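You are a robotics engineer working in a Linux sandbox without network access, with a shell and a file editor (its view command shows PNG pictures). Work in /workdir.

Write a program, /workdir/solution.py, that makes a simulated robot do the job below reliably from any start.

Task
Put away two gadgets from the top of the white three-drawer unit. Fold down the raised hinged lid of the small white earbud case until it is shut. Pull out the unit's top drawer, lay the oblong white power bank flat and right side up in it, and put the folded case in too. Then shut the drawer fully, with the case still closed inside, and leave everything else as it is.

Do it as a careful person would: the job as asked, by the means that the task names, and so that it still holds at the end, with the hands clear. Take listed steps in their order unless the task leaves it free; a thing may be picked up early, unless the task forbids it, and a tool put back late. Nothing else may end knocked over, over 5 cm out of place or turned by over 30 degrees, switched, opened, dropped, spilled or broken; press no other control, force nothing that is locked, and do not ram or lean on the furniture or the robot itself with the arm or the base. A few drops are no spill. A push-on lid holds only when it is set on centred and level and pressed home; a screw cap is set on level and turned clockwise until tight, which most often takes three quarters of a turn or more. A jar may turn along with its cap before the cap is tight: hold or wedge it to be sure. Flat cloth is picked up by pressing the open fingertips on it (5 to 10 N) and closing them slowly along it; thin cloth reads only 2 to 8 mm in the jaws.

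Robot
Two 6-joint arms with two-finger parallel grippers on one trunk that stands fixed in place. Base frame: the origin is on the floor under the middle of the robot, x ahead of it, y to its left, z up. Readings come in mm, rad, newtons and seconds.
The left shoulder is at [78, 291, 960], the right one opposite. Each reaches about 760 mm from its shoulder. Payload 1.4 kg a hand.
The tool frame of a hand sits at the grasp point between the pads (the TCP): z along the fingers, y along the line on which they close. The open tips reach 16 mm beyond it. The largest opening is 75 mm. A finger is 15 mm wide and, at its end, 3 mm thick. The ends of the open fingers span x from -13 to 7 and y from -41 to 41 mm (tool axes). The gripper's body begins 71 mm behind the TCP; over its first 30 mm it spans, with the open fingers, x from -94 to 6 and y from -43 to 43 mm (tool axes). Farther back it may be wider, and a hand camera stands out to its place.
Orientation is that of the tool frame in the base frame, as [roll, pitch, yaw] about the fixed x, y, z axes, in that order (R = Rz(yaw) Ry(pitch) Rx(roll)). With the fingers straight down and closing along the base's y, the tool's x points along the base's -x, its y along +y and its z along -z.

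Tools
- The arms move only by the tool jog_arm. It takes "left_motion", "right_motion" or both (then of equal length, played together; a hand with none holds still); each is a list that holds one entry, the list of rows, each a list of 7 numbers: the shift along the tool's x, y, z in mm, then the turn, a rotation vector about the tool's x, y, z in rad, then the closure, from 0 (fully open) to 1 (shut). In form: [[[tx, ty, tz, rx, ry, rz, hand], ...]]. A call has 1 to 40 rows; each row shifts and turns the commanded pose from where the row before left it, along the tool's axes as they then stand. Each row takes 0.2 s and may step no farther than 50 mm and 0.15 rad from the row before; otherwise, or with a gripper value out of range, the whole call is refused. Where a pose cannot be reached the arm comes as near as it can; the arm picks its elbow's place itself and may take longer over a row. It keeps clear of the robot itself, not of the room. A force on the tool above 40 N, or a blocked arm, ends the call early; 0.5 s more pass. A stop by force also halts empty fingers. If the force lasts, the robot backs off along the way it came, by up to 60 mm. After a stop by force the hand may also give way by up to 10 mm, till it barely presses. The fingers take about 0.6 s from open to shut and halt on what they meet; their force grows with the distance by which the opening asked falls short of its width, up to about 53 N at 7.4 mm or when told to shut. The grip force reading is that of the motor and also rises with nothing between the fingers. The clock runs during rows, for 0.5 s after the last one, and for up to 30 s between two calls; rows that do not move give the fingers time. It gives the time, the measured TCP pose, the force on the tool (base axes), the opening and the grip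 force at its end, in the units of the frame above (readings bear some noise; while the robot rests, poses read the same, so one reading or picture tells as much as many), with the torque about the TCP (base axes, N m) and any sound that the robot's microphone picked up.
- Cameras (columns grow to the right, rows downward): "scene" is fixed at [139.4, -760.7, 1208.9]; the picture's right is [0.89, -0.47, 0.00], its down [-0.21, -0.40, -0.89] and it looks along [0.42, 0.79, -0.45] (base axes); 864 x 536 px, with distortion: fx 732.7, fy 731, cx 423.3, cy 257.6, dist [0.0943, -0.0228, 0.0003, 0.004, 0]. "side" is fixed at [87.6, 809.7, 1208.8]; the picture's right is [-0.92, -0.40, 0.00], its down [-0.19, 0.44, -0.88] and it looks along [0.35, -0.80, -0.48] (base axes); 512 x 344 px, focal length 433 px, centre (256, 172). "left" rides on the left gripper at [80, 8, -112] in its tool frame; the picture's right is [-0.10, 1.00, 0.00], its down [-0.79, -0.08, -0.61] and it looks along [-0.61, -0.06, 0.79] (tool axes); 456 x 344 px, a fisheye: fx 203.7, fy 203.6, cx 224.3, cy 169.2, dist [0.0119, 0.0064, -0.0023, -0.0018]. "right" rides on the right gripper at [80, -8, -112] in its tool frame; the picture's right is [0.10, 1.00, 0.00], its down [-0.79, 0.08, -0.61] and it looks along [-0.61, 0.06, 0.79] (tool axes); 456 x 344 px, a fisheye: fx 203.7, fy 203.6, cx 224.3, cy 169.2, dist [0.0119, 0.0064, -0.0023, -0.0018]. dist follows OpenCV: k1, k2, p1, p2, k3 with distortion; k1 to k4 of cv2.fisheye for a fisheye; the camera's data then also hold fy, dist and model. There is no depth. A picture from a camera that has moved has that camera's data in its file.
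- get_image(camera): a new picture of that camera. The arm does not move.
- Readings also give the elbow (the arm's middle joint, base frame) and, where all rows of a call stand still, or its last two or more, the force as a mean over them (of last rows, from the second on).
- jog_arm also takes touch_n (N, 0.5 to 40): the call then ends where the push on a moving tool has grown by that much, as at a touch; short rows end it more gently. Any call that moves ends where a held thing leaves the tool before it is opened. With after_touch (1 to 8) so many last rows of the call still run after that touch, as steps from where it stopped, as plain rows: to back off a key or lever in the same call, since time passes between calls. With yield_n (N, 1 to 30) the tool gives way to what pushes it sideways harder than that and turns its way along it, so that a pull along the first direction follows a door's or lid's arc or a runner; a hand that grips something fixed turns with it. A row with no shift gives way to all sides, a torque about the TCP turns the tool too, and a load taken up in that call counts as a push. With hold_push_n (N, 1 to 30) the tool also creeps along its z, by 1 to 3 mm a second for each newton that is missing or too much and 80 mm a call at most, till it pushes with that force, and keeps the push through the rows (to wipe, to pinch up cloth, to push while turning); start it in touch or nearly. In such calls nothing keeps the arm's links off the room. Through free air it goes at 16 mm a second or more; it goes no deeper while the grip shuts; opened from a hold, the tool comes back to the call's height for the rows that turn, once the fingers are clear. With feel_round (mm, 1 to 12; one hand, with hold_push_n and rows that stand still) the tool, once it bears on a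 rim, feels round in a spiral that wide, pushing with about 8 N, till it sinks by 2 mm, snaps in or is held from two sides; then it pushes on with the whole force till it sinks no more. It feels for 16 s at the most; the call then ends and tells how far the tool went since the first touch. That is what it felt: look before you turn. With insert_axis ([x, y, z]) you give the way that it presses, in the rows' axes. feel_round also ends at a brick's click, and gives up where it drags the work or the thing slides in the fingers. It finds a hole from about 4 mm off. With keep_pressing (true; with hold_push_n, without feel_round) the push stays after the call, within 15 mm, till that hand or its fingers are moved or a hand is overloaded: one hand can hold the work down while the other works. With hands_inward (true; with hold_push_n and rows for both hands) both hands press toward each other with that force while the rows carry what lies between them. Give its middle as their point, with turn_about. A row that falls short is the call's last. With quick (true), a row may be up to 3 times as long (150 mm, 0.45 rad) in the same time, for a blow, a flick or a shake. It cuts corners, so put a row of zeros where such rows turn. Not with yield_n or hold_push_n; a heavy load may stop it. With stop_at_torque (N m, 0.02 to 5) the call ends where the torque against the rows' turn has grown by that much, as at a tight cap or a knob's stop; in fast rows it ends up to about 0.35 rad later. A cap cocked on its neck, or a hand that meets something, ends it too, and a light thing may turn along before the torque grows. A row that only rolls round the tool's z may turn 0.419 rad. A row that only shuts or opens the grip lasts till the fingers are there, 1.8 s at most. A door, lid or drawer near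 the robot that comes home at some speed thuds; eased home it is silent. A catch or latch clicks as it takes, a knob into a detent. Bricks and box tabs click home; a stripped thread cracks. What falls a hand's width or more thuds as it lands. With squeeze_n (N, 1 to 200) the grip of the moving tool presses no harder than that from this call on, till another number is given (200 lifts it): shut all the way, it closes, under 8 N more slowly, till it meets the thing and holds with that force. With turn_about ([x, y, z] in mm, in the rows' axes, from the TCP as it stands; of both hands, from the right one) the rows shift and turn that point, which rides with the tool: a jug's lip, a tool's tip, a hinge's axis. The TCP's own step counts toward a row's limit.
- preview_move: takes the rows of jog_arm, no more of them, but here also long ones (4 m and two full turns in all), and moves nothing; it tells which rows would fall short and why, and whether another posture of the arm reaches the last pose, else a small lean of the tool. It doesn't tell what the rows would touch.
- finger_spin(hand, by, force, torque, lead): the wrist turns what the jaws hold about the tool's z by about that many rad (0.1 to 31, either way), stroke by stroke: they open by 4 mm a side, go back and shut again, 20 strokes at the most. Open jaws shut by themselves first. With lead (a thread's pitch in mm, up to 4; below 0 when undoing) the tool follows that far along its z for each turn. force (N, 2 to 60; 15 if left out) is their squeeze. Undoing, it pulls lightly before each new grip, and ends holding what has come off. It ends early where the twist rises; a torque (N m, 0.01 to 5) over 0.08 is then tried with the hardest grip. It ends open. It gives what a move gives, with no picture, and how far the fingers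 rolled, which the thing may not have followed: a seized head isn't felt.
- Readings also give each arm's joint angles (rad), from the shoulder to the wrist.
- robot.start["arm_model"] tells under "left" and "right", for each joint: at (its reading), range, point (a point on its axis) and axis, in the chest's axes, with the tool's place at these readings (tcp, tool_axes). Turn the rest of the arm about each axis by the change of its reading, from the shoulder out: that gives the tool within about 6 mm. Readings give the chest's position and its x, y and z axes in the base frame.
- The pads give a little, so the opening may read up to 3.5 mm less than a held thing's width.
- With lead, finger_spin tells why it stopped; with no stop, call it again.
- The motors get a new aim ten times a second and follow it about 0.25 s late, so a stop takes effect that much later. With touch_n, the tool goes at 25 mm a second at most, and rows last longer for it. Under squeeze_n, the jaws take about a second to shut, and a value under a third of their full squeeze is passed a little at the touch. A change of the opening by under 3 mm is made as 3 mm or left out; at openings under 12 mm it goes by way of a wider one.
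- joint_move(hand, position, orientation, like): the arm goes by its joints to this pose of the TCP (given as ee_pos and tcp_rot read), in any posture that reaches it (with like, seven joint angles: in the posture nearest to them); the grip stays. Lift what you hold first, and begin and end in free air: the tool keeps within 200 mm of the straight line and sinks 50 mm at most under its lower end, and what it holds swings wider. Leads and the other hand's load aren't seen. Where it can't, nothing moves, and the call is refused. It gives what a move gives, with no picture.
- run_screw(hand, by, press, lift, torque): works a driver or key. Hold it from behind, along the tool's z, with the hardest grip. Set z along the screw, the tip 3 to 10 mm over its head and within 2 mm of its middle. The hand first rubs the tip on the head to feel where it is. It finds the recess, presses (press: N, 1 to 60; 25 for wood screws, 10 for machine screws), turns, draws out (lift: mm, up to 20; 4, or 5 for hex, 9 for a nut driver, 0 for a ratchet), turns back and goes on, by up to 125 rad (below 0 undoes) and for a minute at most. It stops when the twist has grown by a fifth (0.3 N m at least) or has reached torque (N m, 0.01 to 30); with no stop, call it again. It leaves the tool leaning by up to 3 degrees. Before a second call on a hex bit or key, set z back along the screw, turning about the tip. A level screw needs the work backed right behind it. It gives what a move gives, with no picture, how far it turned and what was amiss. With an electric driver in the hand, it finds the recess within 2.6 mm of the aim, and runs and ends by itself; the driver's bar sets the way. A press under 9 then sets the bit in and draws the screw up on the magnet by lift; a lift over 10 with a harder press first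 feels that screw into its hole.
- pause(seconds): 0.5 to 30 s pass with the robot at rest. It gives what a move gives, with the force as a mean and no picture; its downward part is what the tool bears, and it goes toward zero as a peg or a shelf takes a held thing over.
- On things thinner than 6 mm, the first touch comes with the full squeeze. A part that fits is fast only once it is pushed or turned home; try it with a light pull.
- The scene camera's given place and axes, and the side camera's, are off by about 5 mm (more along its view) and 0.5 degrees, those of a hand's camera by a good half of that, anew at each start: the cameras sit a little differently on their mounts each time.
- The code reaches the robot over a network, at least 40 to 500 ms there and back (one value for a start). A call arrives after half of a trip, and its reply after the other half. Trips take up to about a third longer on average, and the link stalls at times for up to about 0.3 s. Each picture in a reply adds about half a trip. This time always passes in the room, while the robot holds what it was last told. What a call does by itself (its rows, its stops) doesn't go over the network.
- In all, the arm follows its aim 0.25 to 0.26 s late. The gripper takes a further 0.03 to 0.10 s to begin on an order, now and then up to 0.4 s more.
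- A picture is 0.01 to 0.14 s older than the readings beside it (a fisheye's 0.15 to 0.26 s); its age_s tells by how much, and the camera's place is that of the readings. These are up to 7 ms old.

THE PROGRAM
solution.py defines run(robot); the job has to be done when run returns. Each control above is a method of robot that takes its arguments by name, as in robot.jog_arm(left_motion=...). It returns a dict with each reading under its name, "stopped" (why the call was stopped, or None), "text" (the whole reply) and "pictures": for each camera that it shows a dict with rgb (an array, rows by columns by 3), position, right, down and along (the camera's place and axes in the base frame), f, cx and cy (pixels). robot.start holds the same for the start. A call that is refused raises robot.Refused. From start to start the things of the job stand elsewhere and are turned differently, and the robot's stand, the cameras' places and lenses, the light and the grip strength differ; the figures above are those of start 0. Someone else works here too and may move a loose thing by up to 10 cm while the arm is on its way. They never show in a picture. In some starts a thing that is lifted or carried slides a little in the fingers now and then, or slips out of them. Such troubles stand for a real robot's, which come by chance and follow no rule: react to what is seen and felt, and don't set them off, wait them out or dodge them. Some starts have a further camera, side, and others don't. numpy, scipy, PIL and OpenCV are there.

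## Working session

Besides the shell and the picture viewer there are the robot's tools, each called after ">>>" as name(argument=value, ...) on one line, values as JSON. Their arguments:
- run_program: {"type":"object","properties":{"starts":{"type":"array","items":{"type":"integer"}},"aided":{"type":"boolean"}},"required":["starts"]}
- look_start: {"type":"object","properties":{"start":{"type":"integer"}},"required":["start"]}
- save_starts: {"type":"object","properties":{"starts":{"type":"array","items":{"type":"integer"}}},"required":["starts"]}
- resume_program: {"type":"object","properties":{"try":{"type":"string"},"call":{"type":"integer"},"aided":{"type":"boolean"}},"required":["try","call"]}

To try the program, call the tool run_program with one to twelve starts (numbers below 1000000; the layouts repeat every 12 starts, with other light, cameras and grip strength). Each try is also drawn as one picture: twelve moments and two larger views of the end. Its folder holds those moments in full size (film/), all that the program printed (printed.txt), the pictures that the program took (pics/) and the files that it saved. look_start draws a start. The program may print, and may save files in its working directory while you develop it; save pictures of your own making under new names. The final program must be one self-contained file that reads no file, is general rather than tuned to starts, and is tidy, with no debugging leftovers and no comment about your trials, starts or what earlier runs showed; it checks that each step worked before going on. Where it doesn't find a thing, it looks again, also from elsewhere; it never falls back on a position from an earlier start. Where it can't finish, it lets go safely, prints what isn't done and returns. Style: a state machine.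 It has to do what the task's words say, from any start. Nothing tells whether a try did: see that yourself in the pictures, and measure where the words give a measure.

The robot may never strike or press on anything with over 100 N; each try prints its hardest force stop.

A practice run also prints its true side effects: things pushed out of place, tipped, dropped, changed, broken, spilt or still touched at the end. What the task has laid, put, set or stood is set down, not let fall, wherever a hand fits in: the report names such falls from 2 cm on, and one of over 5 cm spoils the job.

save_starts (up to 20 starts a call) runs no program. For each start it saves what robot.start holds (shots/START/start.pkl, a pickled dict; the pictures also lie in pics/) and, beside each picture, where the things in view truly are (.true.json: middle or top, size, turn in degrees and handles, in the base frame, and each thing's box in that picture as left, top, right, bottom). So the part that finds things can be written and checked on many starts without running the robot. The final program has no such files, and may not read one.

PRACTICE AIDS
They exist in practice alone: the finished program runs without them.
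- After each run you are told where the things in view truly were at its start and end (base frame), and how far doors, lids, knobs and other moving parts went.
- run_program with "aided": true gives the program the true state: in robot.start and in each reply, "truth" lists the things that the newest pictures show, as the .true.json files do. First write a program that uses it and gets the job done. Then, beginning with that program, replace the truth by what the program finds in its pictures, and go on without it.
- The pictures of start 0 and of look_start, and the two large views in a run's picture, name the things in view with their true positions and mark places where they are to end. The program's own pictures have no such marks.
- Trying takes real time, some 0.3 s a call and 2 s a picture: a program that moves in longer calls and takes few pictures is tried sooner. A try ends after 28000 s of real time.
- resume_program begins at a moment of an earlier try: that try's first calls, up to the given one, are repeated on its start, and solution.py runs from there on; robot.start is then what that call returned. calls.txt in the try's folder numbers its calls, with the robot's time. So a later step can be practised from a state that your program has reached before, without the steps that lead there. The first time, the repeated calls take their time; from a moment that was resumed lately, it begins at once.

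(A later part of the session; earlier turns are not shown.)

```bash
cd /workdir; cat src/g_eyes.py src/h_job.py
```

```text
# ---------------------------------------------------------------- looking

class Eyes:
    """The cameras, and what they have shown of the unit."""

    def __init__(self, robot, arms):
        self.robot, self.arms = robot, arms
        self.slide, self.slide_doubt = 0.0, 15.0
        self.fixed = {}                         # pose of each fixed camera in the unit's frame

    def picture(self, camera):
        return View(self.robot.get_image(camera=camera)['pictures'][camera])

    def find_unit(self, views):
        """Place the robot and the fixed cameras in the unit's frame."""
        xs, ys, yaws = np.arange(320, 761, 8.0), np.arange(-344, 345, 8.0), rad(np.arange(-39, 40, 3))
        model = unit_edges(6)
        model = model[np.abs(model[:, ALONG] @ Z) < 0.5][::2]
        doubts = [[5] * 3 + [rad(3 if view.fisheye else 0.4)] * 3 for view in views.values()]
        best = None
        for view in views.values():
            total, count = view.sweep(model, xs, ys, yaws, view.blur(4, (xs.mean(), 0, TOP_Z)))
            k, i, j = np.unravel_index((total / (count + 30)).argmax(), total.shape)

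            def scene(value):
                base = inverse(pose((*value[:2], 0), about(Z, value[2])))
                return unit_edges(value[3]), [base @ v.pose @ nudge(value[4 + 6 * n:]) for n, v in enumerate(views.values())]

            fit = fit_edges(list(views.values()), scene, np.r_[xs[i], ys[j], yaws[k], 6, np.zeros(6 * len(views))],
                            variances(15, 15, rad(3), 10, *doubts), (12, 10, 8, 6, 4, 3, 2, 2), blocks=unit_boxes(6))
            if best is None or fit.share > best[0].share:
                best = fit, scene(fit.value)[1]
        fit, cameras = best
        if fit.share < 0.4 or fit.counts.sum() < 60:
            raise Trouble('the drawer unit was not found')
        self.slide, self.slide_doubt = fit.value[3], 2.0
        self.fixed = {name: camera for name, camera in zip(views, cameras) if not views[name].fisheye}
        for arm in self.arms:
            arm.base = inverse(pose((*fit.value[:2], 0), about(Z, fit.value[2])))

    def look_fixed(self):
        views = []
        for name, camera in self.fixed.items():
            views.append(self.picture(name))
            views[-1].pose = camera
        return views

    def look(self, arm, held=None):
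        """A picture from the hand. The unit's edges in it tell where the hand and the drawer truly are."""
        arm.rest()
        view = self.picture(arm.name)
        if arm.closure == 0:
            self.fit_mount(arm, view)
        view.blank_gripper(arm.mount, arm.opening)

        def scene(value):
            return unit_edges(value[15]), [arm.chain(arm.angles, value[:15])[0] @ arm.mount]

        moved = np.inf if arm.last_look is None else np.abs(arm.angles - arm.last_look).sum()
        kept = np.r_[np.ones(9), np.full(6, np.exp(-moved / 0.5))]
        prior, spread = np.r_[kept * arm.errors, self.slide], variances(np.zeros(15), self.slide_doubt)
        spread[:15, :15] = arm.spread * np.outer(kept, kept) + variances(np.zeros(9), np.sqrt(1.02 - kept[9:] ** 2) * FLEX)
        start, blocks = prior.copy(), unit_boxes(self.slide) + ([held] if held else [])
        if arm.last_look is None:
            view.pose = scene(prior)[1][0]
            flex = arm.mount @ pose(NONE, turn(view.aim(unit_edges(self.slide), blocks))) @ inverse(arm.mount)
            start[9:15] = np.r_[flex[:3, 3], turn_vector(flex[:3, :3])]
        fit = max((fit_edges([view], scene, prior, spread, (*wide, 5, 4, 3, 2, 2), start, blocks)
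                   for wide in ((), (10, 8, 6), (20, 18, 14, 10, 7))), key=lambda fit: fit.merit)
        if fit.share > 0.4 and fit.counts.sum() > 25:
            arm.errors, arm.spread, arm.last_look = fit.value[:15], fit.spread[:15, :15], arm.angles
            self.slide, self.slide_doubt = fit.value[15], max(np.sqrt(fit.spread[15, 15]), 1.0)
        elif arm.last_look is None:
            raise Trouble(f'the {arm.name} hand does not see the unit')
        view.pose = arm.pose @ arm.mount
        return view

    @staticmethod
    def fit_mount(arm, view):
        """Learn from the open fingers how the camera sits on the hand."""
        model = finger_edges(FULL_OPENING)
        fit = fit_edges([view], lambda value: (model, [arm.given_mount @ nudge(value)]), *arm.mount_errors, (7, 5, 3, 2))
        if fit.share > 0.4:
            arm.mount_errors = fit.value, fit.spread

    def fit_gadget(self, gadget, views, doubt, reaches):
        """The gadget as it best fits the pictures near where it is thought to be, and the evidence for it."""
        def scene(value):
            cameras = [view.pose @ pose((*shift, 0)) for view, shift in zip(views, value[7:].reshape(-1, 2))]
            return placed(gadget.edges(gadget.lid and value[6]), gadget.frame @ nudge(value)), cameras

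        fit = fit_edges(views, scene, np.r_[np.zeros(6), gadget.lid, np.zeros(2 * len(views))],
                        variances(doubt, rad(12), [1.2] * 2 * len(views)), reaches, blocks=unit_boxes(self.slide))
        evidence = np.maximum(fit.found - 0.45 * fit.counts, 0).sum()
        return evidence, replace(gadget, frame=gadget.frame @ nudge(fit.value), lid=gadget.lid and fit.value[6])

    def search(self, gadget, lids, views, low, high):
        """Sightings of the gadget standing within a level rectangle, with the evidence for each."""
        xs, ys = (np.arange(low[k], high[k] + 3, 3.0) for k in (0, 1))
        middle, sightings = np.add(low, high) / 2, []
        for lid in lids:
            model, score = placed(gadget.edges(lid), pose(middle * Z)), 0
            yaws = rad(np.arange(-90, 270 if lid else 90, 6))
            for view in views:
                total, count = view.sweep(model, xs, ys, yaws, view.blur(1.5, middle), unit_boxes(self.slide))
                score = score + total / (count + 15)
            for _ in range(4):
                k, i, j = np.unravel_index(score.argmax(), score.shape)
                score[:, max(i - 3, 0):i + 4, max(j - 3, 0):j + 4] = -1
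                guess = replace(gadget, frame=pose((xs[i], ys[j], middle[2]), about(Z, yaws[k])), lid=lid)
                sightings.append(self.fit_gadget(guess, views, (4, 4, 1.5, 0.005, 0.005, 0.1), (4, 3, 3, 2, 2)))
        return sightings

    def search_near(self, gadget, lids, views):
        middle = np.r_[gadget.frame[:2, 3], FLOOR_Z if gadget.in_drawer else TOP_Z]
        return self.search(gadget, lids, views, middle - 30 * (X + Y), middle + 30 * (X + Y))

    def search_all(self, gadget, views):
        sightings = self.search(gadget, gadget.lids, views, (0, -HALF_WIDTH, TOP_Z), (DEPTH - 40, HALF_WIDTH, TOP_Z))
        if self.slide > 60:
            sightings += self.search(gadget, gadget.lids, views, (TUB_X - self.slide, -INNER_HALF, FLOOR_Z), (80, INNER_HALF, FLOOR_Z))
        return sightings

    @staticmethod
    def believe(gadget, sightings, least):
        """Take over the best sighting, if there is enough evidence for it and little for anything else."""
        evidence, best = max(sightings, key=lambda sighting: sighting[0])
        rival = max((more for more, other in sightings if other.apart(best) > 20 or bool(other.lid) != bool(best.lid)), default=0)
        if evidence < max(least, 1.4 * rival):
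            return False
        if gadget.frame is not None and not best.lid and dot(best.frame[:3, 0], gadget.frame[:3, 0]) < 0:
            best.frame = best.frame @ pose(NONE, about(Z, np.pi))
        gadget.frame, gadget.lid = best.frame, best.lid
        return True

    def find(self, gadget, views):
        """Search for the gadget where it was, then everywhere."""
        least = 13 if gadget.size is BANK else 18
        return (gadget.frame is not None and self.believe(gadget, self.search_near(gadget, gadget.lids, views), least)
                or self.believe(gadget, self.search_all(gadget, views), least))


# ---------------------------------------------------------------- the job

class State(Enum):
    FIND_UNIT = auto()
    SURVEY = auto()
    FOLD_LID = auto()
    OPEN_DRAWER = auto()
    PICK = auto()
    LAY = auto()
    SHUT_DRAWER = auto()
    RECOVER = auto()
    GIVE_UP = auto()
    FINISH = auto()
    END = auto()


MOST_TRIES = {State.FIND_UNIT: 3, State.SURVEY: 40, State.FOLD_LID: 6, State.OPEN_DRAWER: 6, State.PICK: 12,
              State.LAY: 10, State.SHUT_DRAWER: 6, State.RECOVER: 16}

# Poses from which the left hand looks over the unit (x, y, z, yaw, lean); the right one's are mirrored
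VIEWPOINTS = [(-130, 50, 860, -0.25, 0.21), (-40, 20, 865, 0.0, 0.52), (-120, -40, 840, -0.1, 0.05), (-70, 130, 840, -0.6, 0.4)]


class Job:
    """The state machine. Each step ends in SURVEY, which looks at what has come of it and picks the next one."""

    def __init__(self, robot):
        self.robot = robot
        self.arms = [Arm(robot, name) for name in ('left', 'right')]
        self.eyes = Eyes(robot, self.arms)
        self.bank = Gadget('power bank', BANK, (0,))
        self.case = Gadget('earbud case', CASE, (0, rad(60), rad(100)), lid=rad(100))
        self.gadgets = self.bank, self.case
        self.busy = None            # the arm at work; the other one is parked
        self.gadget = None          # the gadget to be stowed next
        self.grasp = None           # how it is held, while it is
        self.place = None           # where it is to go
        self.packed = False         # both gadgets have been seen to lie in the drawer as they should
        self.tries, self.losses = Counter(), 0

    def run(self):
        state = State.FIND_UNIT
        while state is not State.END:
            self.tries[state] += 1
            if self.tries[state] > MOST_TRIES.get(state, 1):
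                state = State.GIVE_UP
            try:
                state = getattr(self, state.name.lower())()
            except (Trouble, self.robot.Refused) as trouble:
                print(f'{state.name}: {trouble}')
                if state in (State.GIVE_UP, State.FINISH):
                    state = State.END
                else:
                    self.losses += isinstance(trouble, Lost)
                    state = State.RECOVER if self.losses < 2 else State.GIVE_UP

    def others(self, gadget):
        return [other.box for other in self.gadgets if other is not gadget and other.frame is not None]

    # getting about

    def rise(self, arm, height=SAFE_Z):
        here = arm.pose
        if here[2, 3] < height - 10:
            arm.glide(shifted(here, Z * (height - here[2, 3])), step=25)

    def park(self, arm):
        self.rise(arm)
        goal = arm.base @ pose(arm.points[1] + (215, 0, -35), DOWN)
        arm.swing(arm.solve(goal[None], arm.angles)[0][0])

    def engage(self, arm):
        """Make room for this arm."""
        if self.busy is not arm:
            self.park(self.arms[arm is self.arms[0]])
            self.busy = arm

    def travel(self, arm, goal):
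        """Go to a pose from above, with the fingers open."""
        if arm.last_look is None:
            self.look_over(arm)
        self.engage(arm)
        self.rise(arm)
        arm.closure = 0.0
        arm.swing(arm.solve(shifted(goal, Z * max(SAFE_Z - goal[2, 3], 0))[None])[0][0])
        if norm(arm.miss(goal)) > 15:
            arm.glide(goal, step=25)

    # looking

    def look_over(self, arm, viewpoint=VIEWPOINTS[0]):
        x, y, z, yaw, lean = viewpoint
        self.engage(arm)
        self.rise(arm)
        arm.swing(arm.solve(pose((x, y * arm.side, z), hand_axes(yaw * arm.side, lean))[None])[0][0])
        return self.eyes.look(arm)

    def find_gadgets(self, first_view):
        """Find both gadgets, looking from further places and with the other hand while one is missing."""
        this, other = self.busy, self.arms[self.busy is self.arms[0]]
        places = [(arm, viewpoint) for arm in (this, other) for viewpoint in VIEWPOINTS][1:]
        views, fixed, missing = [first_view], self.eyes.look_fixed(), list(self.gadgets)
        while missing:
            gadget = missing[0]
            if self.eyes.find(gadget, views[-3:] + fixed):
                missing.pop(0)
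            elif places:
                views.append(self.look_over(*places.pop(0)))
                fixed = self.eyes.look_fixed()
            else:
                raise Lost(f'the {gadget.name} is nowhere to be seen')

    def watch(self, arm, gadget, limit):
        """Look at the gadget from close by; the plan is off if it has moved by more than the limit."""
        before, view = replace(gadget), self.eyes.look(arm)
        if not self.eyes.believe(gadget, self.eyes.search_near(gadget, [gadget.lid], [view]), 5) or gadget.apart(before) > limit:
            raise Trouble(f'the {gadget.name} is not where it was')

    # states

    def find_unit(self):
        pictures = self.robot.start['pictures']
        if self.tries[State.FIND_UNIT] == 1:
            views = {name: View(pictures[name]) for name in ('scene', 'side') if name in pictures}
        else:
            for arm in self.arms:
                self.park(arm)
                arm.rest()
            views = {name: self.eyes.picture(name) for name in pictures}
        self.eyes.find_unit(views)
        self.engage(self.arms[1])
        return State.SURVEY

    def survey(self):
        eyes = self.eyes
        view = self.look_over(self.busy)
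        if self.packed:
            return State.FINISH if eyes.slide < SHUT_SLIDE else State.SHUT_DRAWER
        if eyes.slide < WIDE_SLIDE and any(gadget.in_drawer for gadget in self.gadgets):
            return State.OPEN_DRAWER
        self.find_gadgets(view)
        if self.case.lid:
            return State.FOLD_LID
        if eyes.slide < WIDE_SLIDE:
            return State.OPEN_DRAWER
        for self.gadget in self.gadgets:
            if not (self.gadget.laid and self.gadget.in_drawer):
                return State.PICK
        self.packed = True
        return State.SHUT_DRAWER

    def fold_lid(self):
        case = self.case
        arm, axes = plan_fold(self.arms, case, unit_boxes(self.eyes.slide) + self.others(case))

        def behind():
            return shifted(lid_stroke(case, axes, [case.lid])[0], 9 * case.frame[:3, 0] + 8 * Z)

        self.travel(arm, arm.drawn_in(behind(), 50, 45))
        self.watch(arm, case, 20)
        arm.grip(FOLD_OPENING)
        arm.glide(arm.drawn_in(behind(), 22, 28))
        self.watch(arm, case, 12)
        arm.enter(behind(), Z * 18, 4.5)
        arm.glide(*lid_stroke(case, axes, np.linspace(case.lid, 0, 11)), step=5, free=False)
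        arm.glide(shifted(arm.pose, Z * 35), step=10, free=False)
        arm.grip(FULL_OPENING)
        return State.SURVEY

    def move_drawer(self, ends):
        eyes = self.eyes
        start = eyes.slide
        arm, first, last, end = plan_stroke(self.arms, start, ends)

        def at_handhold(back):
            return shifted(first, X * (start - eyes.slide - 1.5)) @ pose(-Z * back)

        self.travel(arm, at_handhold(80))
        eyes.look(arm)
        arm.grip(BAR_OPENING)
        arm.glide(at_handhold(32))
        eyes.look(arm)
        arm.enter(at_handhold(0), -28 * first[:3, 2], 5)
        arm.grip(0, squeeze_n=12)
        if not 4 < arm.opening < 15:
            raise Trouble('the fingers have no hold of the drawer')
        before = arm.pose
        try:
            arm.glide(last, step=9, free=False)
            if end == 0:
                arm.press(X, 9, 60)
            elif end > start:
                arm.press(-X, 12, arm.miss(last)[0] - 4)
        finally:
            self.drawer_moved(before[0, 3] - arm.pose[0, 3])
        arm.relax()
        arm.grip(BAR_OPENING)
        arm.glide(arm.pose @ pose(-Z * 60), step=10, free=False)
        arm.grip(FULL_OPENING)
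        eyes.look(arm)
        return State.SURVEY

    def drawer_moved(self, by):
        self.eyes.slide, self.eyes.slide_doubt = self.eyes.slide + by, 8.0
        for gadget in self.gadgets:
            if gadget.in_drawer:
                gadget.frame = shifted(gadget.frame, -X * by)

    def open_drawer(self):
        return self.move_drawer(np.arange(230, max(self.eyes.slide + 15, 120), -10))

    def shut_drawer(self):
        return self.move_drawer([0, 120] if self.eyes.slide > 150 else [0])

    def pick(self):
        gadget = self.gadget
        try:
            grasp, self.place = plan_stow(self.arms, gadget, self.eyes.slide, self.others(gadget))
        except OutOfReach:
            if not gadget.in_drawer:
                raise
            print(f'The {gadget.name} lies in the drawer where no hand fits in; it stays as it is.')
            gadget.laid = True
            return State.SURVEY
        arm = grasp.arm

        def above(height):
            return shifted(gadget.frame @ grasp.approach, Z * height)

        self.travel(arm, arm.drawn_in(above(70), 0 if gadget.in_drawer else 25, 0))
        self.watch(arm, gadget, 25)
        arm.grip(grasp.opening)
        arm.glide(above(HOVER + 15), above(HOVER))
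        self.watch(arm, gadget, 12)
        arm.enter(above(0), Z * (HOVER - 5), 4.5)
        arm.grip(0, squeeze_n=30)
        if not grasp.holds:
            raise Trouble(f'the {gadget.name} is not in the fingers')
        self.grasp, gadget.laid = grasp, False
        return State.LAY

    def lay(self):
        gadget, grasp = self.gadget, self.grasp
        arm, goal = grasp.arm, self.place @ grasp.hold
        height = 25 if gadget.in_drawer else CARRY_Z - FLOOR_Z
        arm.glide(shifted(arm.pose, Z * (goal[2, 3] + height - arm.pose[2, 3])), step=8, free=False)
        self.check_hold()
        if not gadget.in_drawer:
            arm.glide(shifted(goal, Z * height), step=15)
            self.check_hold()
            arm.glide(shifted(goal, Z * 25), step=15)
            self.check_hold()
        arm.glide(shifted(goal, Z * 4), step=5, free=False)
        self.set_down(30)
        gadget.frame, gadget.laid = self.place, True
        return State.SURVEY

    def check_hold(self):
        self.eyes.look(self.grasp.arm)
        if not self.grasp.holds:
            raise Trouble(f'the {self.gadget.name} has slipped out of the fingers')

    def set_down(self, limit):
        """Lower the held gadget till it is borne, and let go of it."""
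        arm = self.grasp.arm
        if not arm.press(-Z, 4, limit):
            raise Trouble(f'nothing bears the {self.gadget.name}')
        arm.relax()
        arm.grip(self.grasp.opening)
        self.grasp = None
        arm.glide(shifted(arm.pose, Z * 50), step=10, free=False)
        arm.grip(FULL_OPENING)

    def recover(self):
        arm = self.busy
        if arm is None:
            return State.FIND_UNIT
        arm.relax()
        if self.grasp and self.grasp.holds:
            return State.LAY
        self.grasp = None
        self.eyes.slide_doubt = max(self.eyes.slide_doubt, 8.0)
        arm.grip(min(max(arm.opening + 14, BAR_OPENING), FULL_OPENING))
        self.rise(arm)
        arm.grip(FULL_OPENING)
        return State.SURVEY

    def give_up(self):
        steps = [('folding the lid shut', not self.case.lid)]
        steps += [(f'laying the {gadget.name} in the drawer', gadget.laid and gadget.in_drawer) for gadget in self.gadgets]
        print('Not done:', ', '.join([step for step, done in steps if not done] + ['shutting the drawer fully']) + '.')
        if self.grasp and self.grasp.holds:
            self.set_down(self.busy.pose[2, 3] - FLOOR_Z)
        return State.FINISH

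    def finish(self):
        if self.busy:
            self.busy.closure = 0.0
            self.park(self.busy)
        return State.END


def run(robot):
    Job(robot).run()
```

```bash
cd /workdir; cat dev/tail.py dev/core.py dev/vis.py dev/t_log.py dev/t_plan.py dev/ed.py; ls runs/009_start11
```

```text
# ================= DEV HARNESS (logging only)
import pickle, time, traceback, builtins
np.set_printoptions(precision=1,suppress=True,linewidth=220)
LOGF=open('log.txt','w')
def log(*a): builtins.print(*a,file=LOGF,flush=True)
def print(*a): builtins.print(*a); log('>>>',*a)
class Rec:
    def __init__(s,r): s.r=r; s.start=r.start; s.Refused=r.Refused; s.log=[]; s.T={}; s.upd(r.start); s.t=0; s.U=None
    def upd(s,r):
        for o in r.get('truth',[]):
            if 'top' not in o: s.T[o['name']]=o
    def tru(s,g):
        if s.U is None:
            if 'white unit top drawer' not in s.T: return None
            h=s.T['white unit top drawer']; R=about(Z,rad(3.5)); s.U=pose(np.array(h['handles'][0])-R@(BAR-X*h['now']),R); s.U[2,3]=0
        o=s.T.get('white power bank' if g.size is BANK else 'earbud case')
        return o and (carry(inverse(s.U),o['centre'])-Z*(7 if g.size is BANK else 9),round(o['yaw']+86.5),o['tilt'],s.T.get('earbud case lid',{}).get('now') if g.size is CASE else '')
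    def __getattr__(s,n):
        def f(**k):
            r=getattr(s.r,n)(**k); s.upd(r); s.t=r.get('t',s.t); s.log.append((n,k,{a:b for a,b in r.items() if a!='pictures'}))
            if any('reach' in x for x in r): log('   !! short',len(s.log),[r[x] for x in r if 'reach' in x])
            if r.get('heard') or r.get('stopped'): log('   !!',len(s.log),s.t,r.get('heard'),r.get('stopped'))
            return r
        return f
VIEWS=[]; FITS=[]
def wrap(cls,name,after):
    old=getattr(cls,name) if isinstance(cls,type) else cls[name]
    def new(*a,**k):
        pre=a[1].pose if name=='look' else None
        out=old(*a,**k); after(out,pre,*a,**k); return out
    if isinstance(cls,type): setattr(cls,name,staticmethod(new) if isinstance(cls.__dict__[name],staticmethod) else new)
    else: cls[name]=new
def describe(T):
    R=T[:3,:3]; y=R[:,1]; yaw=np.arctan2(-y[0],y[1]); z=about(Z,-yaw)@R[:,2]
    return f'{T[:3,3]} yaw {np.degrees(yaw):.0f} lean {np.degrees(np.arcsin(z[0])):.0f} cant {np.degrees(np.arcsin(y[2])):.0f}'
wrap(globals(),'fit_edges',lambda out,pre,*a,**k:FITS.append(out))
def _look(v,before,self,arm,*a,**k):
    d=inverse(before)@arm.pose; f=max(FITS[-3:],key=lambda f:f.merit); del FITS[:]; R=self.robot
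    log(f' look#{len(R.log)} {arm.name} share {f.share:.2f} n {f.counts.sum():.0f} d',arm.pose[:3,3]-before[:3,3],np.degrees(turn_vector(d[:3,:3])),f'slide {self.slide:.1f} true',R.T.get('white unit top drawer',{}).get('now'))
    VIEWS.append(dict(call=len(R.log),cam=arm.name,pose=v.pose,lens=v.lens,slide=self.slide,mount=arm.mount,opening=arm.opening,truth=dict(R.T)))
wrap(Eyes,'look',_look)
def _lf(vs,pre,self):
    for n,v in zip(self.fixed,vs): VIEWS.append(dict(call=len(self.robot.log),cam=n,pose=v.pose,lens=v.lens,slide=self.slide,truth=dict(self.robot.T)))
wrap(Eyes,'look_fixed',_lf)
def _bel(ok,pre,g,S,least):
    ev,b=max(S,key=lambda s:s[0]); riv=max((m for m,o in S if o.apart(b)>20 or bool(o.lid)!=bool(b.lid)),default=0)
    log(f'   {"seen" if ok else "UNSEEN"} {g.name[-4:]} {ev:.0f}/{riv:.0f}',b.frame[:3,3],round(np.degrees(b.yaw)),round(np.degrees(b.lid)),'true',*(JOB.robot.tru(g) or ()))
wrap(Eyes,'believe',_bel)
def mark(tag,arm,goal=None):
    r=arm.reply; log(f'  {tag} #{len(arm.robot.log)} t={r["t"]}',*(['miss',arm.miss(goal)] if goal is not None else [carry(arm.pose,FINGERTIP)]),'F',r[arm.name+'_force'],'op',arm.opening,f'q3 {arm.angles[2]:.2f}')
wrap(Arm,'enter',lambda o,p,arm,goal,*a:mark('entered',arm,goal))
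wrap(Arm,'press',lambda o,p,arm,*a:mark(f'pressed {o}',arm))
wrap(Arm,'grip',lambda o,p,arm,op,**k:op==0 and mark('gripped',arm))
wrap(globals(),'plan_fold',lambda o,p,arms,case,b:log('  plan',o[0].name,describe(lid_stroke(case,o[1],[case.lid])[0])))
wrap(globals(),'plan_stroke',lambda o,*a:log('  plan',o[0].name,describe(o[1]),'->',describe(o[2]),o[3]))
wrap(globals(),'plan_stow',lambda o,p,arms,g,*a:log('  plan',o[0].arm.name,describe(g.frame@o[0].approach),'->',describe(o[1]@o[0].hold)))
def _hold(o,p,self,*a):
    arm=self.busy; F=arm.pose@inverse(self.grasp.hold); log('   held',F[:3,3],round(np.degrees(np.arctan2(F[1,0],F[0,0]))),'op',arm.opening,'true',*(self.robot.tru(self.gadget) or ()))
wrap(Job,'check_hold',_hold)
for _s in State:
    if _s is not State.END:
        def _mk(old,name):
            def new(self): log(name,f'#{len(self.robot.log)} t={self.robot.t}'); return old(self)
            return new
        setattr(Job,_s.name.lower(),_mk(getattr(Job,_s.name.lower()),_s.name))
def run(robot):
    global JOB
    r=Rec(robot); JOB=Job(r); r.tru(JOB.bank)
    try: JOB.run()
    except Exception: print(traceback.format_exc())
    finally: pickle.dump(dict(start=robot.start,log=r.log,views=VIEWS,U=r.U),open('log.pkl','wb'))
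import sys,time,glob,pickle,os; sys.path.insert(0,'/workdir/dev')
from lib import start,gam
for _f in sorted(glob.glob('/workdir/src/*.py')): exec(compile(open(_f).read(),_f,'exec'))
np.set_printoptions(precision=1,suppress=True,linewidth=170)
class Fake:
    def __init__(s,st): s.start=st
def true_unit(i): return pose([539.3-50*(i%12==5),25.7+50*(i%12==1),0],about(Z,rad(3.5)))
def describe(T):
    R=T[:3,:3]; y=R[:,1]; yaw=np.arctan2(-y[0],y[1]); z=about(Z,-yaw)@R[:,2]
    return f'{T[:3,3]} yaw {np.degrees(yaw):.0f} lean {np.degrees(np.arcsin(z[0])):.0f} cant {np.degrees(np.arcsin(y[2])):.0f}'
exec(open('/workdir/dev/core.py').read())
def load(run):
    return pickle.load(open(sorted(glob.glob(f'/workdir/runs/{run}*/log.pkl'))[0],'rb'))
def mkview(w):
    v=View(w['lens']); v.pose=w['pose']
    if 'mount' in w: v.blank_gripper(w['mount'],w['opening'])
    return v
def tframe(D,w,name):
    o=w['truth'][name]; return inverse(D['U'])@pose([*o['centre'][:2],o['foot_top_z'][0]],about(Z,rad(o['yaw']+90)))
def draw(v,models,blocks=(),k=2,crop=True):
    im=cv2.resize(gam(np.ascontiguousarray(v.lens['rgb'][...,::-1])),None,fx=k,fy=k,interpolation=cv2.INTER_CUBIC)
    for M in models:
        px,dk,sh=v.trace(M,blocks)
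        if not sh.any(): continue
        px,dk=px[sh],dk[sh]; off,w=v.seek(px,dk,M[sh,SIGN]==0,3)
        for p,d,o,ww in zip(px,dk,off,w):
            c=(0,255,0) if ww>.3 and abs(o)<1.1 else (0,200,255) if ww>.3 else (0,0,255)
            cv2.circle(im,tuple(np.round((p+.5)*k-.5).astype(int)),1,c,-1)
    if v.fisheye: im=im[::-1,::-1][int(50*k):,int(10*k):int(446*k)]
    return np.ascontiguousarray(im)
def montage(ims,cols,out='/workdir/view/a.png'):
    h=max(i.shape[0] for i in ims); w=max(i.shape[1] for i in ims)
    ims=[np.pad(i,((0,h-i.shape[0]),(0,w-i.shape[1]),(0,0))) for i in ims]
    while len(ims)%cols: ims.append(ims[0]*0)
    cv2.imwrite(out,np.vstack([np.hstack(ims[i:i+cols]) for i in range(0,len(ims),cols)]))
exec(open('/workdir/dev/core.py').read())
D=pickle.load(open(glob.glob(f'/workdir/runs/{sys.argv[1]}*/log.pkl')[0],'rb')); a,b=int(sys.argv[2]),int(sys.argv[3])
st=D['start']; P=lambda r,h:pose(r[h+'_ee_pos'],Rotation.from_euler('xyz',r[h+'_tcp_rot']).as_matrix())
cmd={h:P(st,h) for h in('left','right')}; arms={h:Arm(Fake(st),h) for h in cmd}
for i,(n,k,r) in enumerate(D['log'],1):
    if n!='jog_arm': continue
    h='left' if 'left_motion' in k else 'right'; rows=k[h+'_motion'][0]
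    for w in rows: cmd[h]=cmd[h]@nudge(np.array(w))
    A=arms[h]; A.read(r); q=A.solve(cmd[h][None],A.angles)[0][0]
    if a<=i<=b: print(i,h,r['t'],len(rows),'cmd',cmd[h][:3,3],'lag',P(r,h)[:3,3]-cmd[h][:3,3],'fk-read',A.pose[:3,3]-P(r,h)[:3,3],'q',(A.angles*1000).round(),'qlag',((q-A.angles)*1000).round(),'F',r[h+'_force'],r[h+'_opening'],r['stopped'] or '',[l for l in r['text'].split('\n') if ':' not in l or 'short' in l])
    if r['stopped']: cmd[h]=P(r,h)
exec(open('/workdir/dev/core.py').read())
for i in (0,1,5):
    r=Fake(start(i)); arms=[Arm(r,n) for n in('left','right')]; U=true_unit(i); U0=true_unit(0)
    for a in arms: a.base=inverse(U)
    bank=Gadget("bank",BANK,(0,),inverse(U0)@pose([600,80,700])); case=Gadget("case",CASE,(0,),inverse(U0)@pose([590,-40,700]),rad(100))
    t=time.time(); a,ax=plan_fold(arms,case,unit_boxes(12)+[bank.box]); S=lid_stroke(case,ax,rad([100,50,0]))
    print(i,'fold',a.name,describe(S[0]),a.solve(S)[1]*10,round(time.time()-t,1)); case.lid=0
    t=time.time(); a,f,l,e=plan_stroke(arms,12,range(230,120,-10)); q,room=a.solve(np.array([f,l]))
    print('  pull',a.name,describe(f),describe(l),e,room*10,a.clearance(q[0],24,unit_boxes(12)).round(),a.clearance(q[1],24,[]).round(),round(time.time()-t,1))
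    if e<195: a,f,l,e=plan_stroke(arms,e-6,np.arange(230,e+9,-10)); print('  pull2',a.name,describe(f),describe(l),e)
    a,f,l,_=plan_stroke(arms,e,[0,120]); q,room=a.solve(np.array([f,l])); print('  push',a.name,describe(f),describe(l),room*10,a.clearance(q[1],24,unit_boxes(0)).round())
    others=[]
    for g,o in((bank,[case.box]),(case,[])):
        t=time.time(); G=rank_grasps(arms,g,unit_boxes(e)+o)
        for c,k in G[:1]: print('  ',g.name,round(c,1),k.arm.name,describe(k.approach),k.arm.solve((g.frame@k.hold)[None])[1]*10)
        k,F=plan_stow(arms,g,e,o+others); q,room=k.arm.solve((F@k.hold)[None])
        print('   lay',k.arm.name,describe(k.approach),F[:3,3],describe(F@k.hold),room*10,k.arm.clearance(q,k.opening,unit_boxes(e)),round(time.time()-t,1)); g.frame=F; others=[g.box]
def sub(f,a,b,n=1):
    f='/workdir/'+f; s=open(f).read(); assert s.count(a)>=1,(f,a); open(f,'w').write(s.replace(a,b) if n==0 else s.replace(a,b,n))
def block(f,a,b,new):
    f='/workdir/'+f; s=open(f).read(); i=s.index(a); j=s.index(b,i+1) if b else len(s); open(f,'w').write(s[:i]+new+s[j:])
calls.txt
film
film.png
log.pkl
log.txt
pics
printed.txt
solution.py
```

```bash
cd /workdir; cat runs/009_start12/log.txt | cut -c1-220
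```

```text
FIND_UNIT #0 t=0
   !! 1 3.3 thud None
SURVEY #1 t=3.3
 look#4 right share 0.88 n 192 d [ -0.2 -15.5  -4.1] [0.6 5.1 1. ] slide 11.4 true 12.0
   seen bank 30/9 [ 64.2  50.3 699.6] -3 0 true [ 64.1  50.3 700. ] -4 0 
   seen case 24/9 [ 47.7 -69.9 699.8] -3 97 true [ 46.8 -68.9 700. ] -4 0 100.0
FOLD_LID #6 t=7.4
  plan right [ 83.9 -72.  769.1] yaw -3 lean 40 cant 0
 look#9 right share 0.81 n 52 d [-2.9  2.4  0.2] [-0.6  0.1 -0.2] slide 11.4 true 12.0
   seen case 18/0 [ 45.3 -70.7 699.8] -4 103 true [ 46.8 -68.9 700. ] -4 0 100.0
 look#13 right share 0.81 n 44 d [0.8 0.7 0.7] [-0.  -0.1  0. ] slide 11.4 true 12.0
   seen case 22/0 [ 46.1 -69.6 699.6] -5 104 true [ 46.8 -68.9 700. ] -4 0 100.0
  entered #14 t=32.2 miss [ 0.2 -0.4  1.2] F [0.7, 1.2, 2.1] op 18.1 q3 0.81
   !! 15 37.0 thud None
SURVEY #17 t=40.3
 look#21 right share 0.81 n 203 d [ 2.  -0.6 -2. ] [ 0.3 -0.   0.4] slide 11.5 true 12.0
   seen bank 34/0 [ 64.4  50.3 699.5] -4 0 true [ 64.1  50.3 700. ] -4 0 
   seen case 31/5 [ 47.7 -68.3 700.8] -5 0 true [ 47.8 -68.  700. ] -4 0 -0.0
OPEN_DRAWER #23 t=45.5
  plan left [-47.1  10.  584.6] yaw -90 lean 0 cant 20 -> [-245.6   10.   584.6] yaw -90 lean -5 cant 15 210
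 look#27 left share 0.84 n 235 d [-4.1 -5.3  4.6] [ 2.2 -3.3 -1.8] slide 11.6 true 12.0
 look#31 left share 0.76 n 140 d [-3.9  5.8 -1.6] [ 0.6 -0.1  0.2] slide 11.7 true 12.0
 look#35 left share 0.77 n 135 d [-0.4  0.2 -0.1] [ 0.1 -0.1  0.1] slide 12.1 true 12.0
  entered #36 t=81.3 miss [-1.3 -0.4 -0. ] F [-4.2, 3.4, 4.1] op 23.8 q3 0.87
  gripped #37 t=83.5 [-43.1  14.2 568.6] F [-4.2, 2.3, 3.8] op 9.4 q3 0.85
  pressed False #41 t=94.0 [-237.3   15.   572. ] F [4.3, -0.1, -2.0] op 9.4 q3 1.56
 look#47 left share 0.89 n 74 d [ 1.8  0.7 -0.8] [-0.1  0.5 -0.2] slide 203.0 true 201.2
SURVEY #47 t=101.7
 look#51 left share 0.95 n 82 d [-1.7 -1.8  2.2] [ 0.  -0.4  0.4] slide 200.7 true 201.2
   seen bank 24/0 [ 64.4  50.3 699.4] -5 0 true [ 64.1  50.3 700. ] -4 0 
   seen case 57/5 [ 48.  -68.6 700.5] -3 0 true [ 47.8 -68.  700. ] -4 0 -0.0
PICK #53 t=110.1
  plan left [ 62.4  58.6 716.5] yaw -77 lean 45 cant -0 -> [-102.6  -21.8  481.1] yaw -75 lean 45 cant 0
 look#56 left share 0.78 n 83 d [-1.2 -0.8  1. ] [-0.4 -0.1  0. ] slide 201.1 true 201.2
   seen bank 21/0 [ 64.1  47.6 699.3] -4 0 true [ 64.1  50.3 700. ] -4 0 
 look#60 left share 0.74 n 73 d [-0.6  0.6 -0.9] [-0.1  0.2 -0.2] slide 201.1 true 201.2
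   seen bank 21/0 [ 63.6  43.5 699.4] -3 0 true [ 64.1  50.3 700. ] -4 0 
  entered #61 t=129.6 miss [ 0.4 -0.7  0.9] F [-5.6, 0.8, 2.2] op 63.1 q3 0.82
  gripped #62 t=132.0 [ 65.2  40.7 703.3] F [-3.9, 1.8, 2.8] op 34.6 q3 0.82
LAY #62 t=132.0
 look#65 left share 0.70 n 71 d [ 0.1  0.3 -0.1] [-0.1  0.  -0.1] slide 201.0 true 201.2
   held [ 58.3  42.8 732.5] 15 op 34.6 true [ 58.2  52.6 731. ] 14 2 
 look#68 left share 0.53 n 53 d [ 2.6  0.3 -2. ] [0.  0.3 0.2] slide 201.2 true 201.2
   held [-99.8 -27.5 738.2] 15 op 34.6 true [-100.5  -18.8  737. ] 14 2 
 look#71 left share 0.00 n 8 d [-0.3 -0.4  0. ] [0. 0. 0.] slide 201.2 true 201.2
   held [-105.2  -27.7  484.2] 15 op 34.6 true [-101.4  -17.8  484. ] 14 1 
  pressed True #74 t=153.3 [-97.6 -31.2 467. ] F [-2.7, 2.0, 5.6] op 34.6 q3 1.18
SURVEY #78 t=160.6
 look#82 left share 0.97 n 88 d [ 0.7 -1.5  1.1] [ 0.  -0.5 -0.1] slide 200.9 true 201.5
   seen bank 47/0 [-96.3 -22.5 464.3] 15 0 true [-95.7 -23.1 464. ] 14 0 
   seen case 52/4 [ 48.1 -69.9 700.4] -4 0 true [ 47.8 -68.  700. ] -4 0 -0.0
PICK #84 t=169.4
  plan right [ 42.3 -69.6 718.8] yaw -4 lean 35 cant 0 -> [-78.4  54.9 482.4] yaw 60 lean 35 cant 0
 look#88 right share 0.83 n 73 d [-0.3 -0.   0.5] [ 0.1 -0.1 -0.4] slide 200.9 true 201.5
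   seen case 21/0 [ 49.  -67.3 699.6] -3 0 true [ 47.8 -68.  700. ] -4 0 -0.0
 look#92 right share 0.80 n 78 d [-0.8 -0.3  0.3] [-0.2  0.2 -0.2] slide 200.9 true 201.5
   seen case 19/1 [ 47.  -69.5 700.5] -4 0 true [ 47.8 -68.  700. ] -4 0 -0.0
  entered #95 t=196.3 miss [-1.2 -0.5 -0.4] F [-6.8, -3.3, 3.6] op 74.5 q3 1.17
  gripped #96 t=198.1 [ 48.3 -69.7 703.4] F [-0.1, -0.4, 0.6] op 59.5 q3 1.16
LAY #96 t=198.1
 look#99 right share 0.81 n 83 d [ 0.1  0.4 -0.6] [ 0.  -0.1 -0. ] slide 200.9 true 201.5
   held [ 44.4 -71.2 739.4] -4 op 59.5 true [ 43.7 -69.7 738. ] -4 1 -0.0
 look#102 right share 0.56 n 45 d [ 1.1 -0.6 -0.3] [0.3 0.1 0.4] slide 201.0 true 201.5
   held [-75.6  58.1 740.6] 59 op 59.5 true [-72.9  54.6 738. ] 60 1 -0.0
 look#105 right share 0.00 n 7 d [0. 0. 0.] [-0. -0.  0.] slide 201.0 true 201.5
   held [-78.6  61.1 488.7] 60 op 59.5 true [-71.7  58.6 486. ] 60 1 -0.0
  pressed True #108 t=221.0 [-71.4  62.8 468.6] F [-3.3, -2.1, 3.5] op 59.5 q3 0.75
SURVEY #112 t=227.2
   !! 113 228.7 None stopped in row 4 (right hand): the force on the tool passed its limit at 40 N (the readings are from after the stop); the commanded pose is now the measured one
>>> SURVEY: the right arm was stopped: stopped in row 4 (right hand): the force on the tool passed its limit at 40 N (the readings are from after the stop); the commanded pose is now the measured one
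RECOVER #113 t=228.7
SURVEY #117 t=235.4
 look#120 right share 0.73 n 93 d [ 0.2  1.1 -0.7] [-0.3 -0.3 -0.1] slide 200.3 true 201.5
   seen bank 34/0 [-95.9 -23.3 464.1] 16 0 true [-95.7 -23.1 464. ] 14 0 
   seen case 61/0 [-64.6  60.2 464.4] 61 0 true [-64.6  59.1 464. ] 60 0 -0.0
SHUT_DRAWER #122 t=239.8
  plan left [-235.9   10.   584.6] yaw -90 lean -5 cant 20 -> [-35.6  10.  584.6] yaw -90 lean 5 cant 20 0
 look#127 left share 0.81 n 86 d [ 3.6  1.1 -1.4] [0.1 0.5 0.1] slide 201.4 true 201.5
 look#131 left share 0.90 n 70 d [-0.4  0.1  0.4] [-0.   0.1 -0. ] slide 201.5 true 201.5
  entered #132 t=266.6 miss [1.7 0.3 0. ] F [-1.5, 2.8, 2.9] op 22.9 q3 1.58
  gripped #133 t=268.6 [-231.6   14.9  568.3] F [-1.8, 1.5, 2.6] op 9.2 q3 1.58
  pressed True #143 t=289.0 [-23.9  10.9 562.5] F [-10.1, 1.5, 4.2] op 9.2 q3 0.69
 look#149 left share 0.72 n 133 d [-2.2 -0.5  1.3] [ 0.3 -0.5  0.1] slide -0.6 true -0.0
SURVEY #149 t=296.9
 look#153 left share 0.86 n 203 d [ 0.7 -1.1 -0.9] [-0.3 -0.   0.1] slide -0.6 true -0.0
FINISH #153 t=306.2
```

```bash
cd /workdir; python3 dev/t_log.py 009_start12 104 117 | cut -c1-330; cat runs/009_start12/printed.txt | tail -20; ls runs/009_start12/film runs/009_start12/pics | head -60; sed -n 108,118p runs/009_start12/calls.txt | cut -c1-200
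```

```text
106 right 217.8 7 cmd [461.7  96.6 494.2] lag [-0.7  3.6  4.5] fk-read [-0.5 -0.4 -0.7] q [ 754. 1819.  805. -152. 1384. -318.] qlag [ -4.  13. -10.  -2.   6.  -1.] F [-5.6, -3.7, 5.7] 59.5  []
107 right 219.4 4 cmd [461.7  96.5 490.7] lag [0.9 5.2 6.8] fk-read [ 0.1  0.1 -0.1] q [ 754. 1833.  780. -150. 1384. -318.] qlag [ -4.  17. -10.   3.   6.  -1.] F [-5.1, -3.4, 5.6] 59.5  []
108 right 221.0 4 cmd [461.6  96.4 487.3] lag [3.  7.8 9.9] fk-read [ 0.3 -0.3 -0. ] q [ 754. 1847.  752. -143. 1384. -318.] qlag [-4. 21. -7.  2.  6. -1.] F [-3.3, -2.1, 3.5] 59.5  []
109 right 222.2 2 cmd [465.7 103.4 496.8] lag [-0.4  1.7  0.9] fk-read [ 0.5 -0.4  0.3] q [ 754. 1847.  749. -143. 1384. -319.] qlag [-2.  1.  4. -6.  0. -1.] F [-2.3, -2.5, 2.0] 59.5  []
110 right 223.6 2 cmd [465.7 103.4 496.8] lag [-0.7  1.5  0.4] fk-read [-0.   0.6  0.5] q [ 756. 1848.  750. -147. 1384. -319.] qlag [-4.  0.  3. -2.  0. -1.] F [2.7, 3.5, -3.4] 74.5  []
111 right 226.0 8 cmd [469.3 104.6 551.7] lag [-6.8 -4.3 -8.6] fk-read [ 0.  -0.3 -0. ] q [ 752. 1621. 1051. -213. 1384. -321.] qlag [ -0. -12.  -7.  -1.   5.  -3.] F [3.9, 4.5, -4.5] 74.5  []
112 right 227.2 2 cmd [469.3 104.6 551.7] lag [-6.8 -4.3 -8.6] fk-read [ 0.3 -0.6 -0.1] q [ 752. 1621. 1051. -213. 1386. -321.] qlag [ -0. -12.  -7.  -1.   3.  -3.] F [3.6, 2.8, -4.5] 74.5  []
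113 right 228.7 14 cmd [463.2  95.4 824.1] lag [  -5.    -0.5 -240.3] fk-read [ 0.2 -0.5 -0.5] q [ 750. 1456. 1220. -195. 1384. -323.] qlag [  -2. -639.  210.  388.    7.   -3.] F [-3.8, -2.2, 2.5] 74.5 stopped in row 4 (right hand): the force on the tool passed its limit at 40 N (the readings are from after the stop); the comma
114 right 229.9 2 cmd [459.2  94.8 583.6] lag [-0.   0.6  0.7] fk-read [ 0.2 -0.1 -0.3] q [ 750. 1456. 1220. -201. 1384. -325.] qlag [-1.  1.  0.  0. -2. -0.] F [2.9, 3.1, -2.6] 74.5  []
115 right 231.1 2 cmd [459.2  94.8 583.6] lag [-0.3  0.3  0.4] fk-read [-0.2 -0.3 -0.5] q [ 750. 1456. 1222. -201. 1384. -323.] qlag [-1.  1. -2.  0. -2. -2.] F [-1.9, -1.4, 1.2] 74.5  []
116 right 234.2 12 cmd [459.4  91.1 824.1] lag [ -2.3  -2.7 -11. ] fk-read [0.5 0.1 0.4] q [ 745.  817. 1464.  183. 1388. -332.] qlag [  1. -11. -22.  26.  -1.   3.] F [0.4, -0.3, -1.8] 74.5  []
117 right 235.4 2 cmd [459.4  91.1 824.1] lag [ -2.3  -2.6 -10.9] fk-read [ 0.5 -0.   0.3] q [ 745.  817. 1464.  183. 1388. -332.] qlag [  1. -11. -22.  26.  -1.   3.] F [-0.6, 0.6, -2.7] 74.5  []
SURVEY: the right arm was stopped: stopped in row 4 (right hand): the force on the tool passed its limit at 40 N (the readings are from after the stop); the commanded pose is now the measured one
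runs/009_start12/film:
00_0s.png
01_21s.png
02_44s.png
03_69s.png
04_89s.png
05_109s.png
06_134s.png
07_164s.png
08_192s.png
09_226s.png
10_269s.png
11_310s.png

runs/009_start12/pics:
000_left.json
000_left.png
000_right.json
000_right.png
000_scene.json
000_scene.png
000_side.json
000_side.png
005_right.json
005_right.png
006_scene.json
006_scene.png
007_side.json
007_side.png
011_right.json
011_right.png
016_right.json
016_right.png
027_right.json
027_right.png
028_scene.json
028_scene.png
029_side.json
029_side.png
034_left.json
034_left.png
039_left.json
039_left.png
044_left.json
044_left.png
060_left.json
060_left.png
065_left.json
065_left.png
066_scene.json
066_scene.png
067_side.json
067_side.png
071_left.json
071_left.png
076_left.json
076_left.png
082_left.json
082_left.png
085_left.json
108 221.0 s jog_arm
109 222.2 s jog_arm
110 223.6 s jog_arm
111 226.0 s jog_arm
112 227.2 s jog_arm
113 228.7 s jog_arm
114 229.9 s jog_arm
115 231.1 s jog_arm
116 234.2 s jog_arm
117 235.4 s jog_arm
118 238.6 s jog_arm
```

```bash
cd /workdir; cat runs/009_start11/log.txt | cut -c1-220 | sed -n '/^PICK/,$p'
```

```text
PICK #53 t=100.9
  plan left [ 62.5  74.3 717.9] yaw -82 lean 40 cant -0 -> [-107.5  -23.   481.8] yaw -75 lean 40 cant 0
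 look#56 left share 0.74 n 87 d [ 0.6 -2.6  1.2] [-0.1  0.2 -0.7] slide 211.1 true 210.0
   seen bank 21/0 [ 63.7  48.  699.5] -4 0 true [ 64.1  50.3 700. ] -4 0 
 look#60 left share 0.80 n 70 d [ 0.5  0.5 -0.2] [-0.1 -0.   0.1] slide 211.0 true 210.0
   seen bank 13/0 [ 63.1  46.9 700.2] -4 0 true [ 64.1  50.3 700. ] -4 0 
  entered #61 t=118.2 miss [-1.8  0.3  0. ] F [-9.0, 3.1, 3.3] op 63.5 q3 0.89
  gripped #62 t=120.5 [ 65.9  45.8 704.5] F [1.5, -0.9, 2.2] op 34.6 q3 0.88
LAY #62 t=120.5
   !! 63 122.8 None stopped in row 8 (left hand): the held thing left the tool; the commanded pose is now the measured one
>>> LAY: the left arm was stopped: stopped in row 8 (left hand): the held thing left the tool; the commanded pose is now the measured one
RECOVER #63 t=122.8
SURVEY #67 t=128.1
 look#70 left share 0.98 n 93 d [-0.3 -0.8 -1.3] [ 0.1 -0.2  0.1] slide 209.0 true 210.0
   seen bank 22/0 [ 56.9  63.9 699. ] 8 0 true [ 59.   48.6 700. ] 8 0 
   seen case 22/13 [ 45.2 -48.5 701.5] -5 0 true [ 45.8 -68.8 700. ] -4 0 -0.0
PICK #72 t=132.5
  plan left [ 56.1  69.7 717.4] yaw -82 lean 35 cant -0 -> [-106.   -24.3  482.4] yaw -75 lean 35 cant 0
 look#75 left share 0.78 n 86 d [-0.3  0.1  0.4] [-0.1  0.2 -0.2] slide 209.1 true 210.0
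   seen bank 25/0 [ 57.9  46.9 699.2] 7 0 true [ 59.   48.6 700. ] 8 0 
 look#79 left share 0.81 n 67 d [-1.   0.3 -0.9] [ 0.1  0.2 -0.1] slide 209.2 true 210.0
   seen bank 22/0 [ 57.5  44.5 699.8] 7 0 true [ 59.   48.6 700. ] 8 0 
  entered #80 t=149.9 miss [-1.  -0.   0.7] F [-7.9, 3.3, 3.5] op 61.9 q3 0.80
  gripped #81 t=152.2 [ 57.4  43.7 703.3] F [5.7, -0.6, 1.2] op 34.6 q3 0.79
LAY #81 t=152.2
 look#84 left share 0.71 n 70 d [ 0.7 -0.3 -1.1] [-0.1  0.  -0.1] slide 209.5 true 210.0
   held [ 51.4  46.1 732.9] 8 op 34.6 true [ 53.1  50.9 732. ] 8 2 
 look#87 left share 0.57 n 54 d [ 1.7  0.8 -0.5] [-0.   0.1  0.2] slide 209.7 true 210.0
   held [-107.9  -25.9  736.7] 15 op 34.6 true [-106.7  -22.5  736. ] 14 2 
 look#90 left share 0.00 n 4 d [0. 0. 0.] [0. 0. 0.] slide 209.7 true 210.0
   held [-110.1  -28.5  484.2] 15 op 34.2 true [-106.8  -23.5  480. ] 14 1 
  pressed True #93 t=171.3 [-100.5  -35.1  470.1] F [-2.9, 1.7, 7.8] op 34.2 q3 1.26
SURVEY #97 t=177.0
 look#101 left share 0.90 n 110 d [-0.8 -2.4  0.7] [ 0.2 -0.4  0.3] slide 209.3 true 210.0
   seen bank 44/15 [-98.4 -31.2 463.1] 14 0 true [-99.2 -30.9 464. ] 14 0 
   seen case 21/6 [ 45.3 -51.8 700.9] -5 0 true [ 45.8 -68.8 700. ] -4 0 -0.0
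PICK #103 t=185.4
  plan right [ 39.4 -51.3 719.3] yaw -5 lean 35 cant 0 -> [-82.6  54.9 482.4] yaw 60 lean 35 cant 0
 look#107 right share 0.84 n 91 d [-1.5  0.3  0.6] [-0.1  0.2 -0.3] slide 209.3 true 210.0
   seen case 21/0 [ 45.8 -69.3 700.1] -5 0 true [ 45.8 -68.8 700. ] -4 0 -0.0
 look#111 right share 0.83 n 80 d [ 0.   1.6 -0. ] [-0.3  0.  -0.2] slide 209.3 true 210.0
   seen case 16/2 [ 45.3 -71.  700.1] -5 0 true [ 45.8 -68.8 700. ] -4 0 -0.0
  entered #112 t=206.2 miss [1.  0.2 1. ] F [-4.0, -2.2, 1.9] op 75.1 q3 1.10
  gripped #113 t=207.8 [ 48.9 -69.6 703.8] F [-9.1, -6.2, 3.2] op 59.8 q3 1.10
LAY #113 t=207.8
 look#116 right share 0.78 n 79 d [-0.3 -0.2 -1. ] [ 0.2  0.1 -0. ] slide 209.3 true 210.0
   held [ 42.  -74.6 731.2] -6 op 59.8 true [ 38.5 -73.4 731. ] -6 1 -0.0
 look#119 right share 0.51 n 44 d [ 0.9 -0.6 -0.2] [0.2 0.2 0.4] slide 209.3 true 210.0
   held [-82.2  56.  738.8] 59 op 59.8 true [-80.1  52.1 737. ] 60 2 -0.0
 look#122 right share 0.00 n 6 d [0. 0. 0.] [-0. -0. -0.] slide 209.3 true 210.0
   held [-84.9  59.3 486.3] 60 op 59.8 true [-76.8  56.9 483. ] 62 1 -0.0
  pressed True #125 t=229.0 [-75.3  65.3 468.7] F [2.1, 1.8, -0.1] op 59.8 q3 0.70
SURVEY #129 t=234.4
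 look#133 right share 0.79 n 112 d [-1.7  1.5  0.1] [-0.3 -0.3 -0.4] slide 208.3 true 210.0
   seen bank 48/0 [-98.1 -29.7 462.5] 14 0 true [-99.2 -30.9 464. ] 14 0 
   seen case 41/0 [-68.7  65.  464.5] 61 0 true [-68.3  64.4 464. ] 62 0 -0.0
SHUT_DRAWER #135 t=242.0
  plan left [-243.9   10.   584.6] yaw -90 lean -5 cant 15 -> [-35.6  10.  584.6] yaw -90 lean 0 cant 20 0
 look#140 left share 0.88 n 78 d [ 5.2  1.1 -0.7] [-0.1  0.2 -0.4] slide 209.6 true 210.0
 look#144 left share 0.94 n 50 d [-1.1  0.1  0.4] [0.1 0.1 0.1] slide 209.6 true 210.0
  entered #145 t=267.2 miss [-0.7 -0.3  0.2] F [-1.4, 2.5, 3.3] op 23.2 q3 1.63
  gripped #146 t=269.3 [-241.1   14.1  569.9] F [-0.2, 0.8, 1.7] op 9.7 q3 1.63
   !! 152 282.3 thud None
  pressed True #155 t=286.5 [-26.5  15.4 566.8] F [-15.5, 6.2, 9.9] op 9.4 q3 0.82
 look#161 left share 0.71 n 133 d [-2.  -0.1  0.4] [ 0.1 -0.4  0. ] slide 0.2 true -0.0
SURVEY #161 t=293.7
 look#165 left share 0.86 n 234 d [ 1.  -0.9 -0.2] [-0.2  0.1  0.1] slide -0.2 true -0.0
FINISH #165 t=300.6
```

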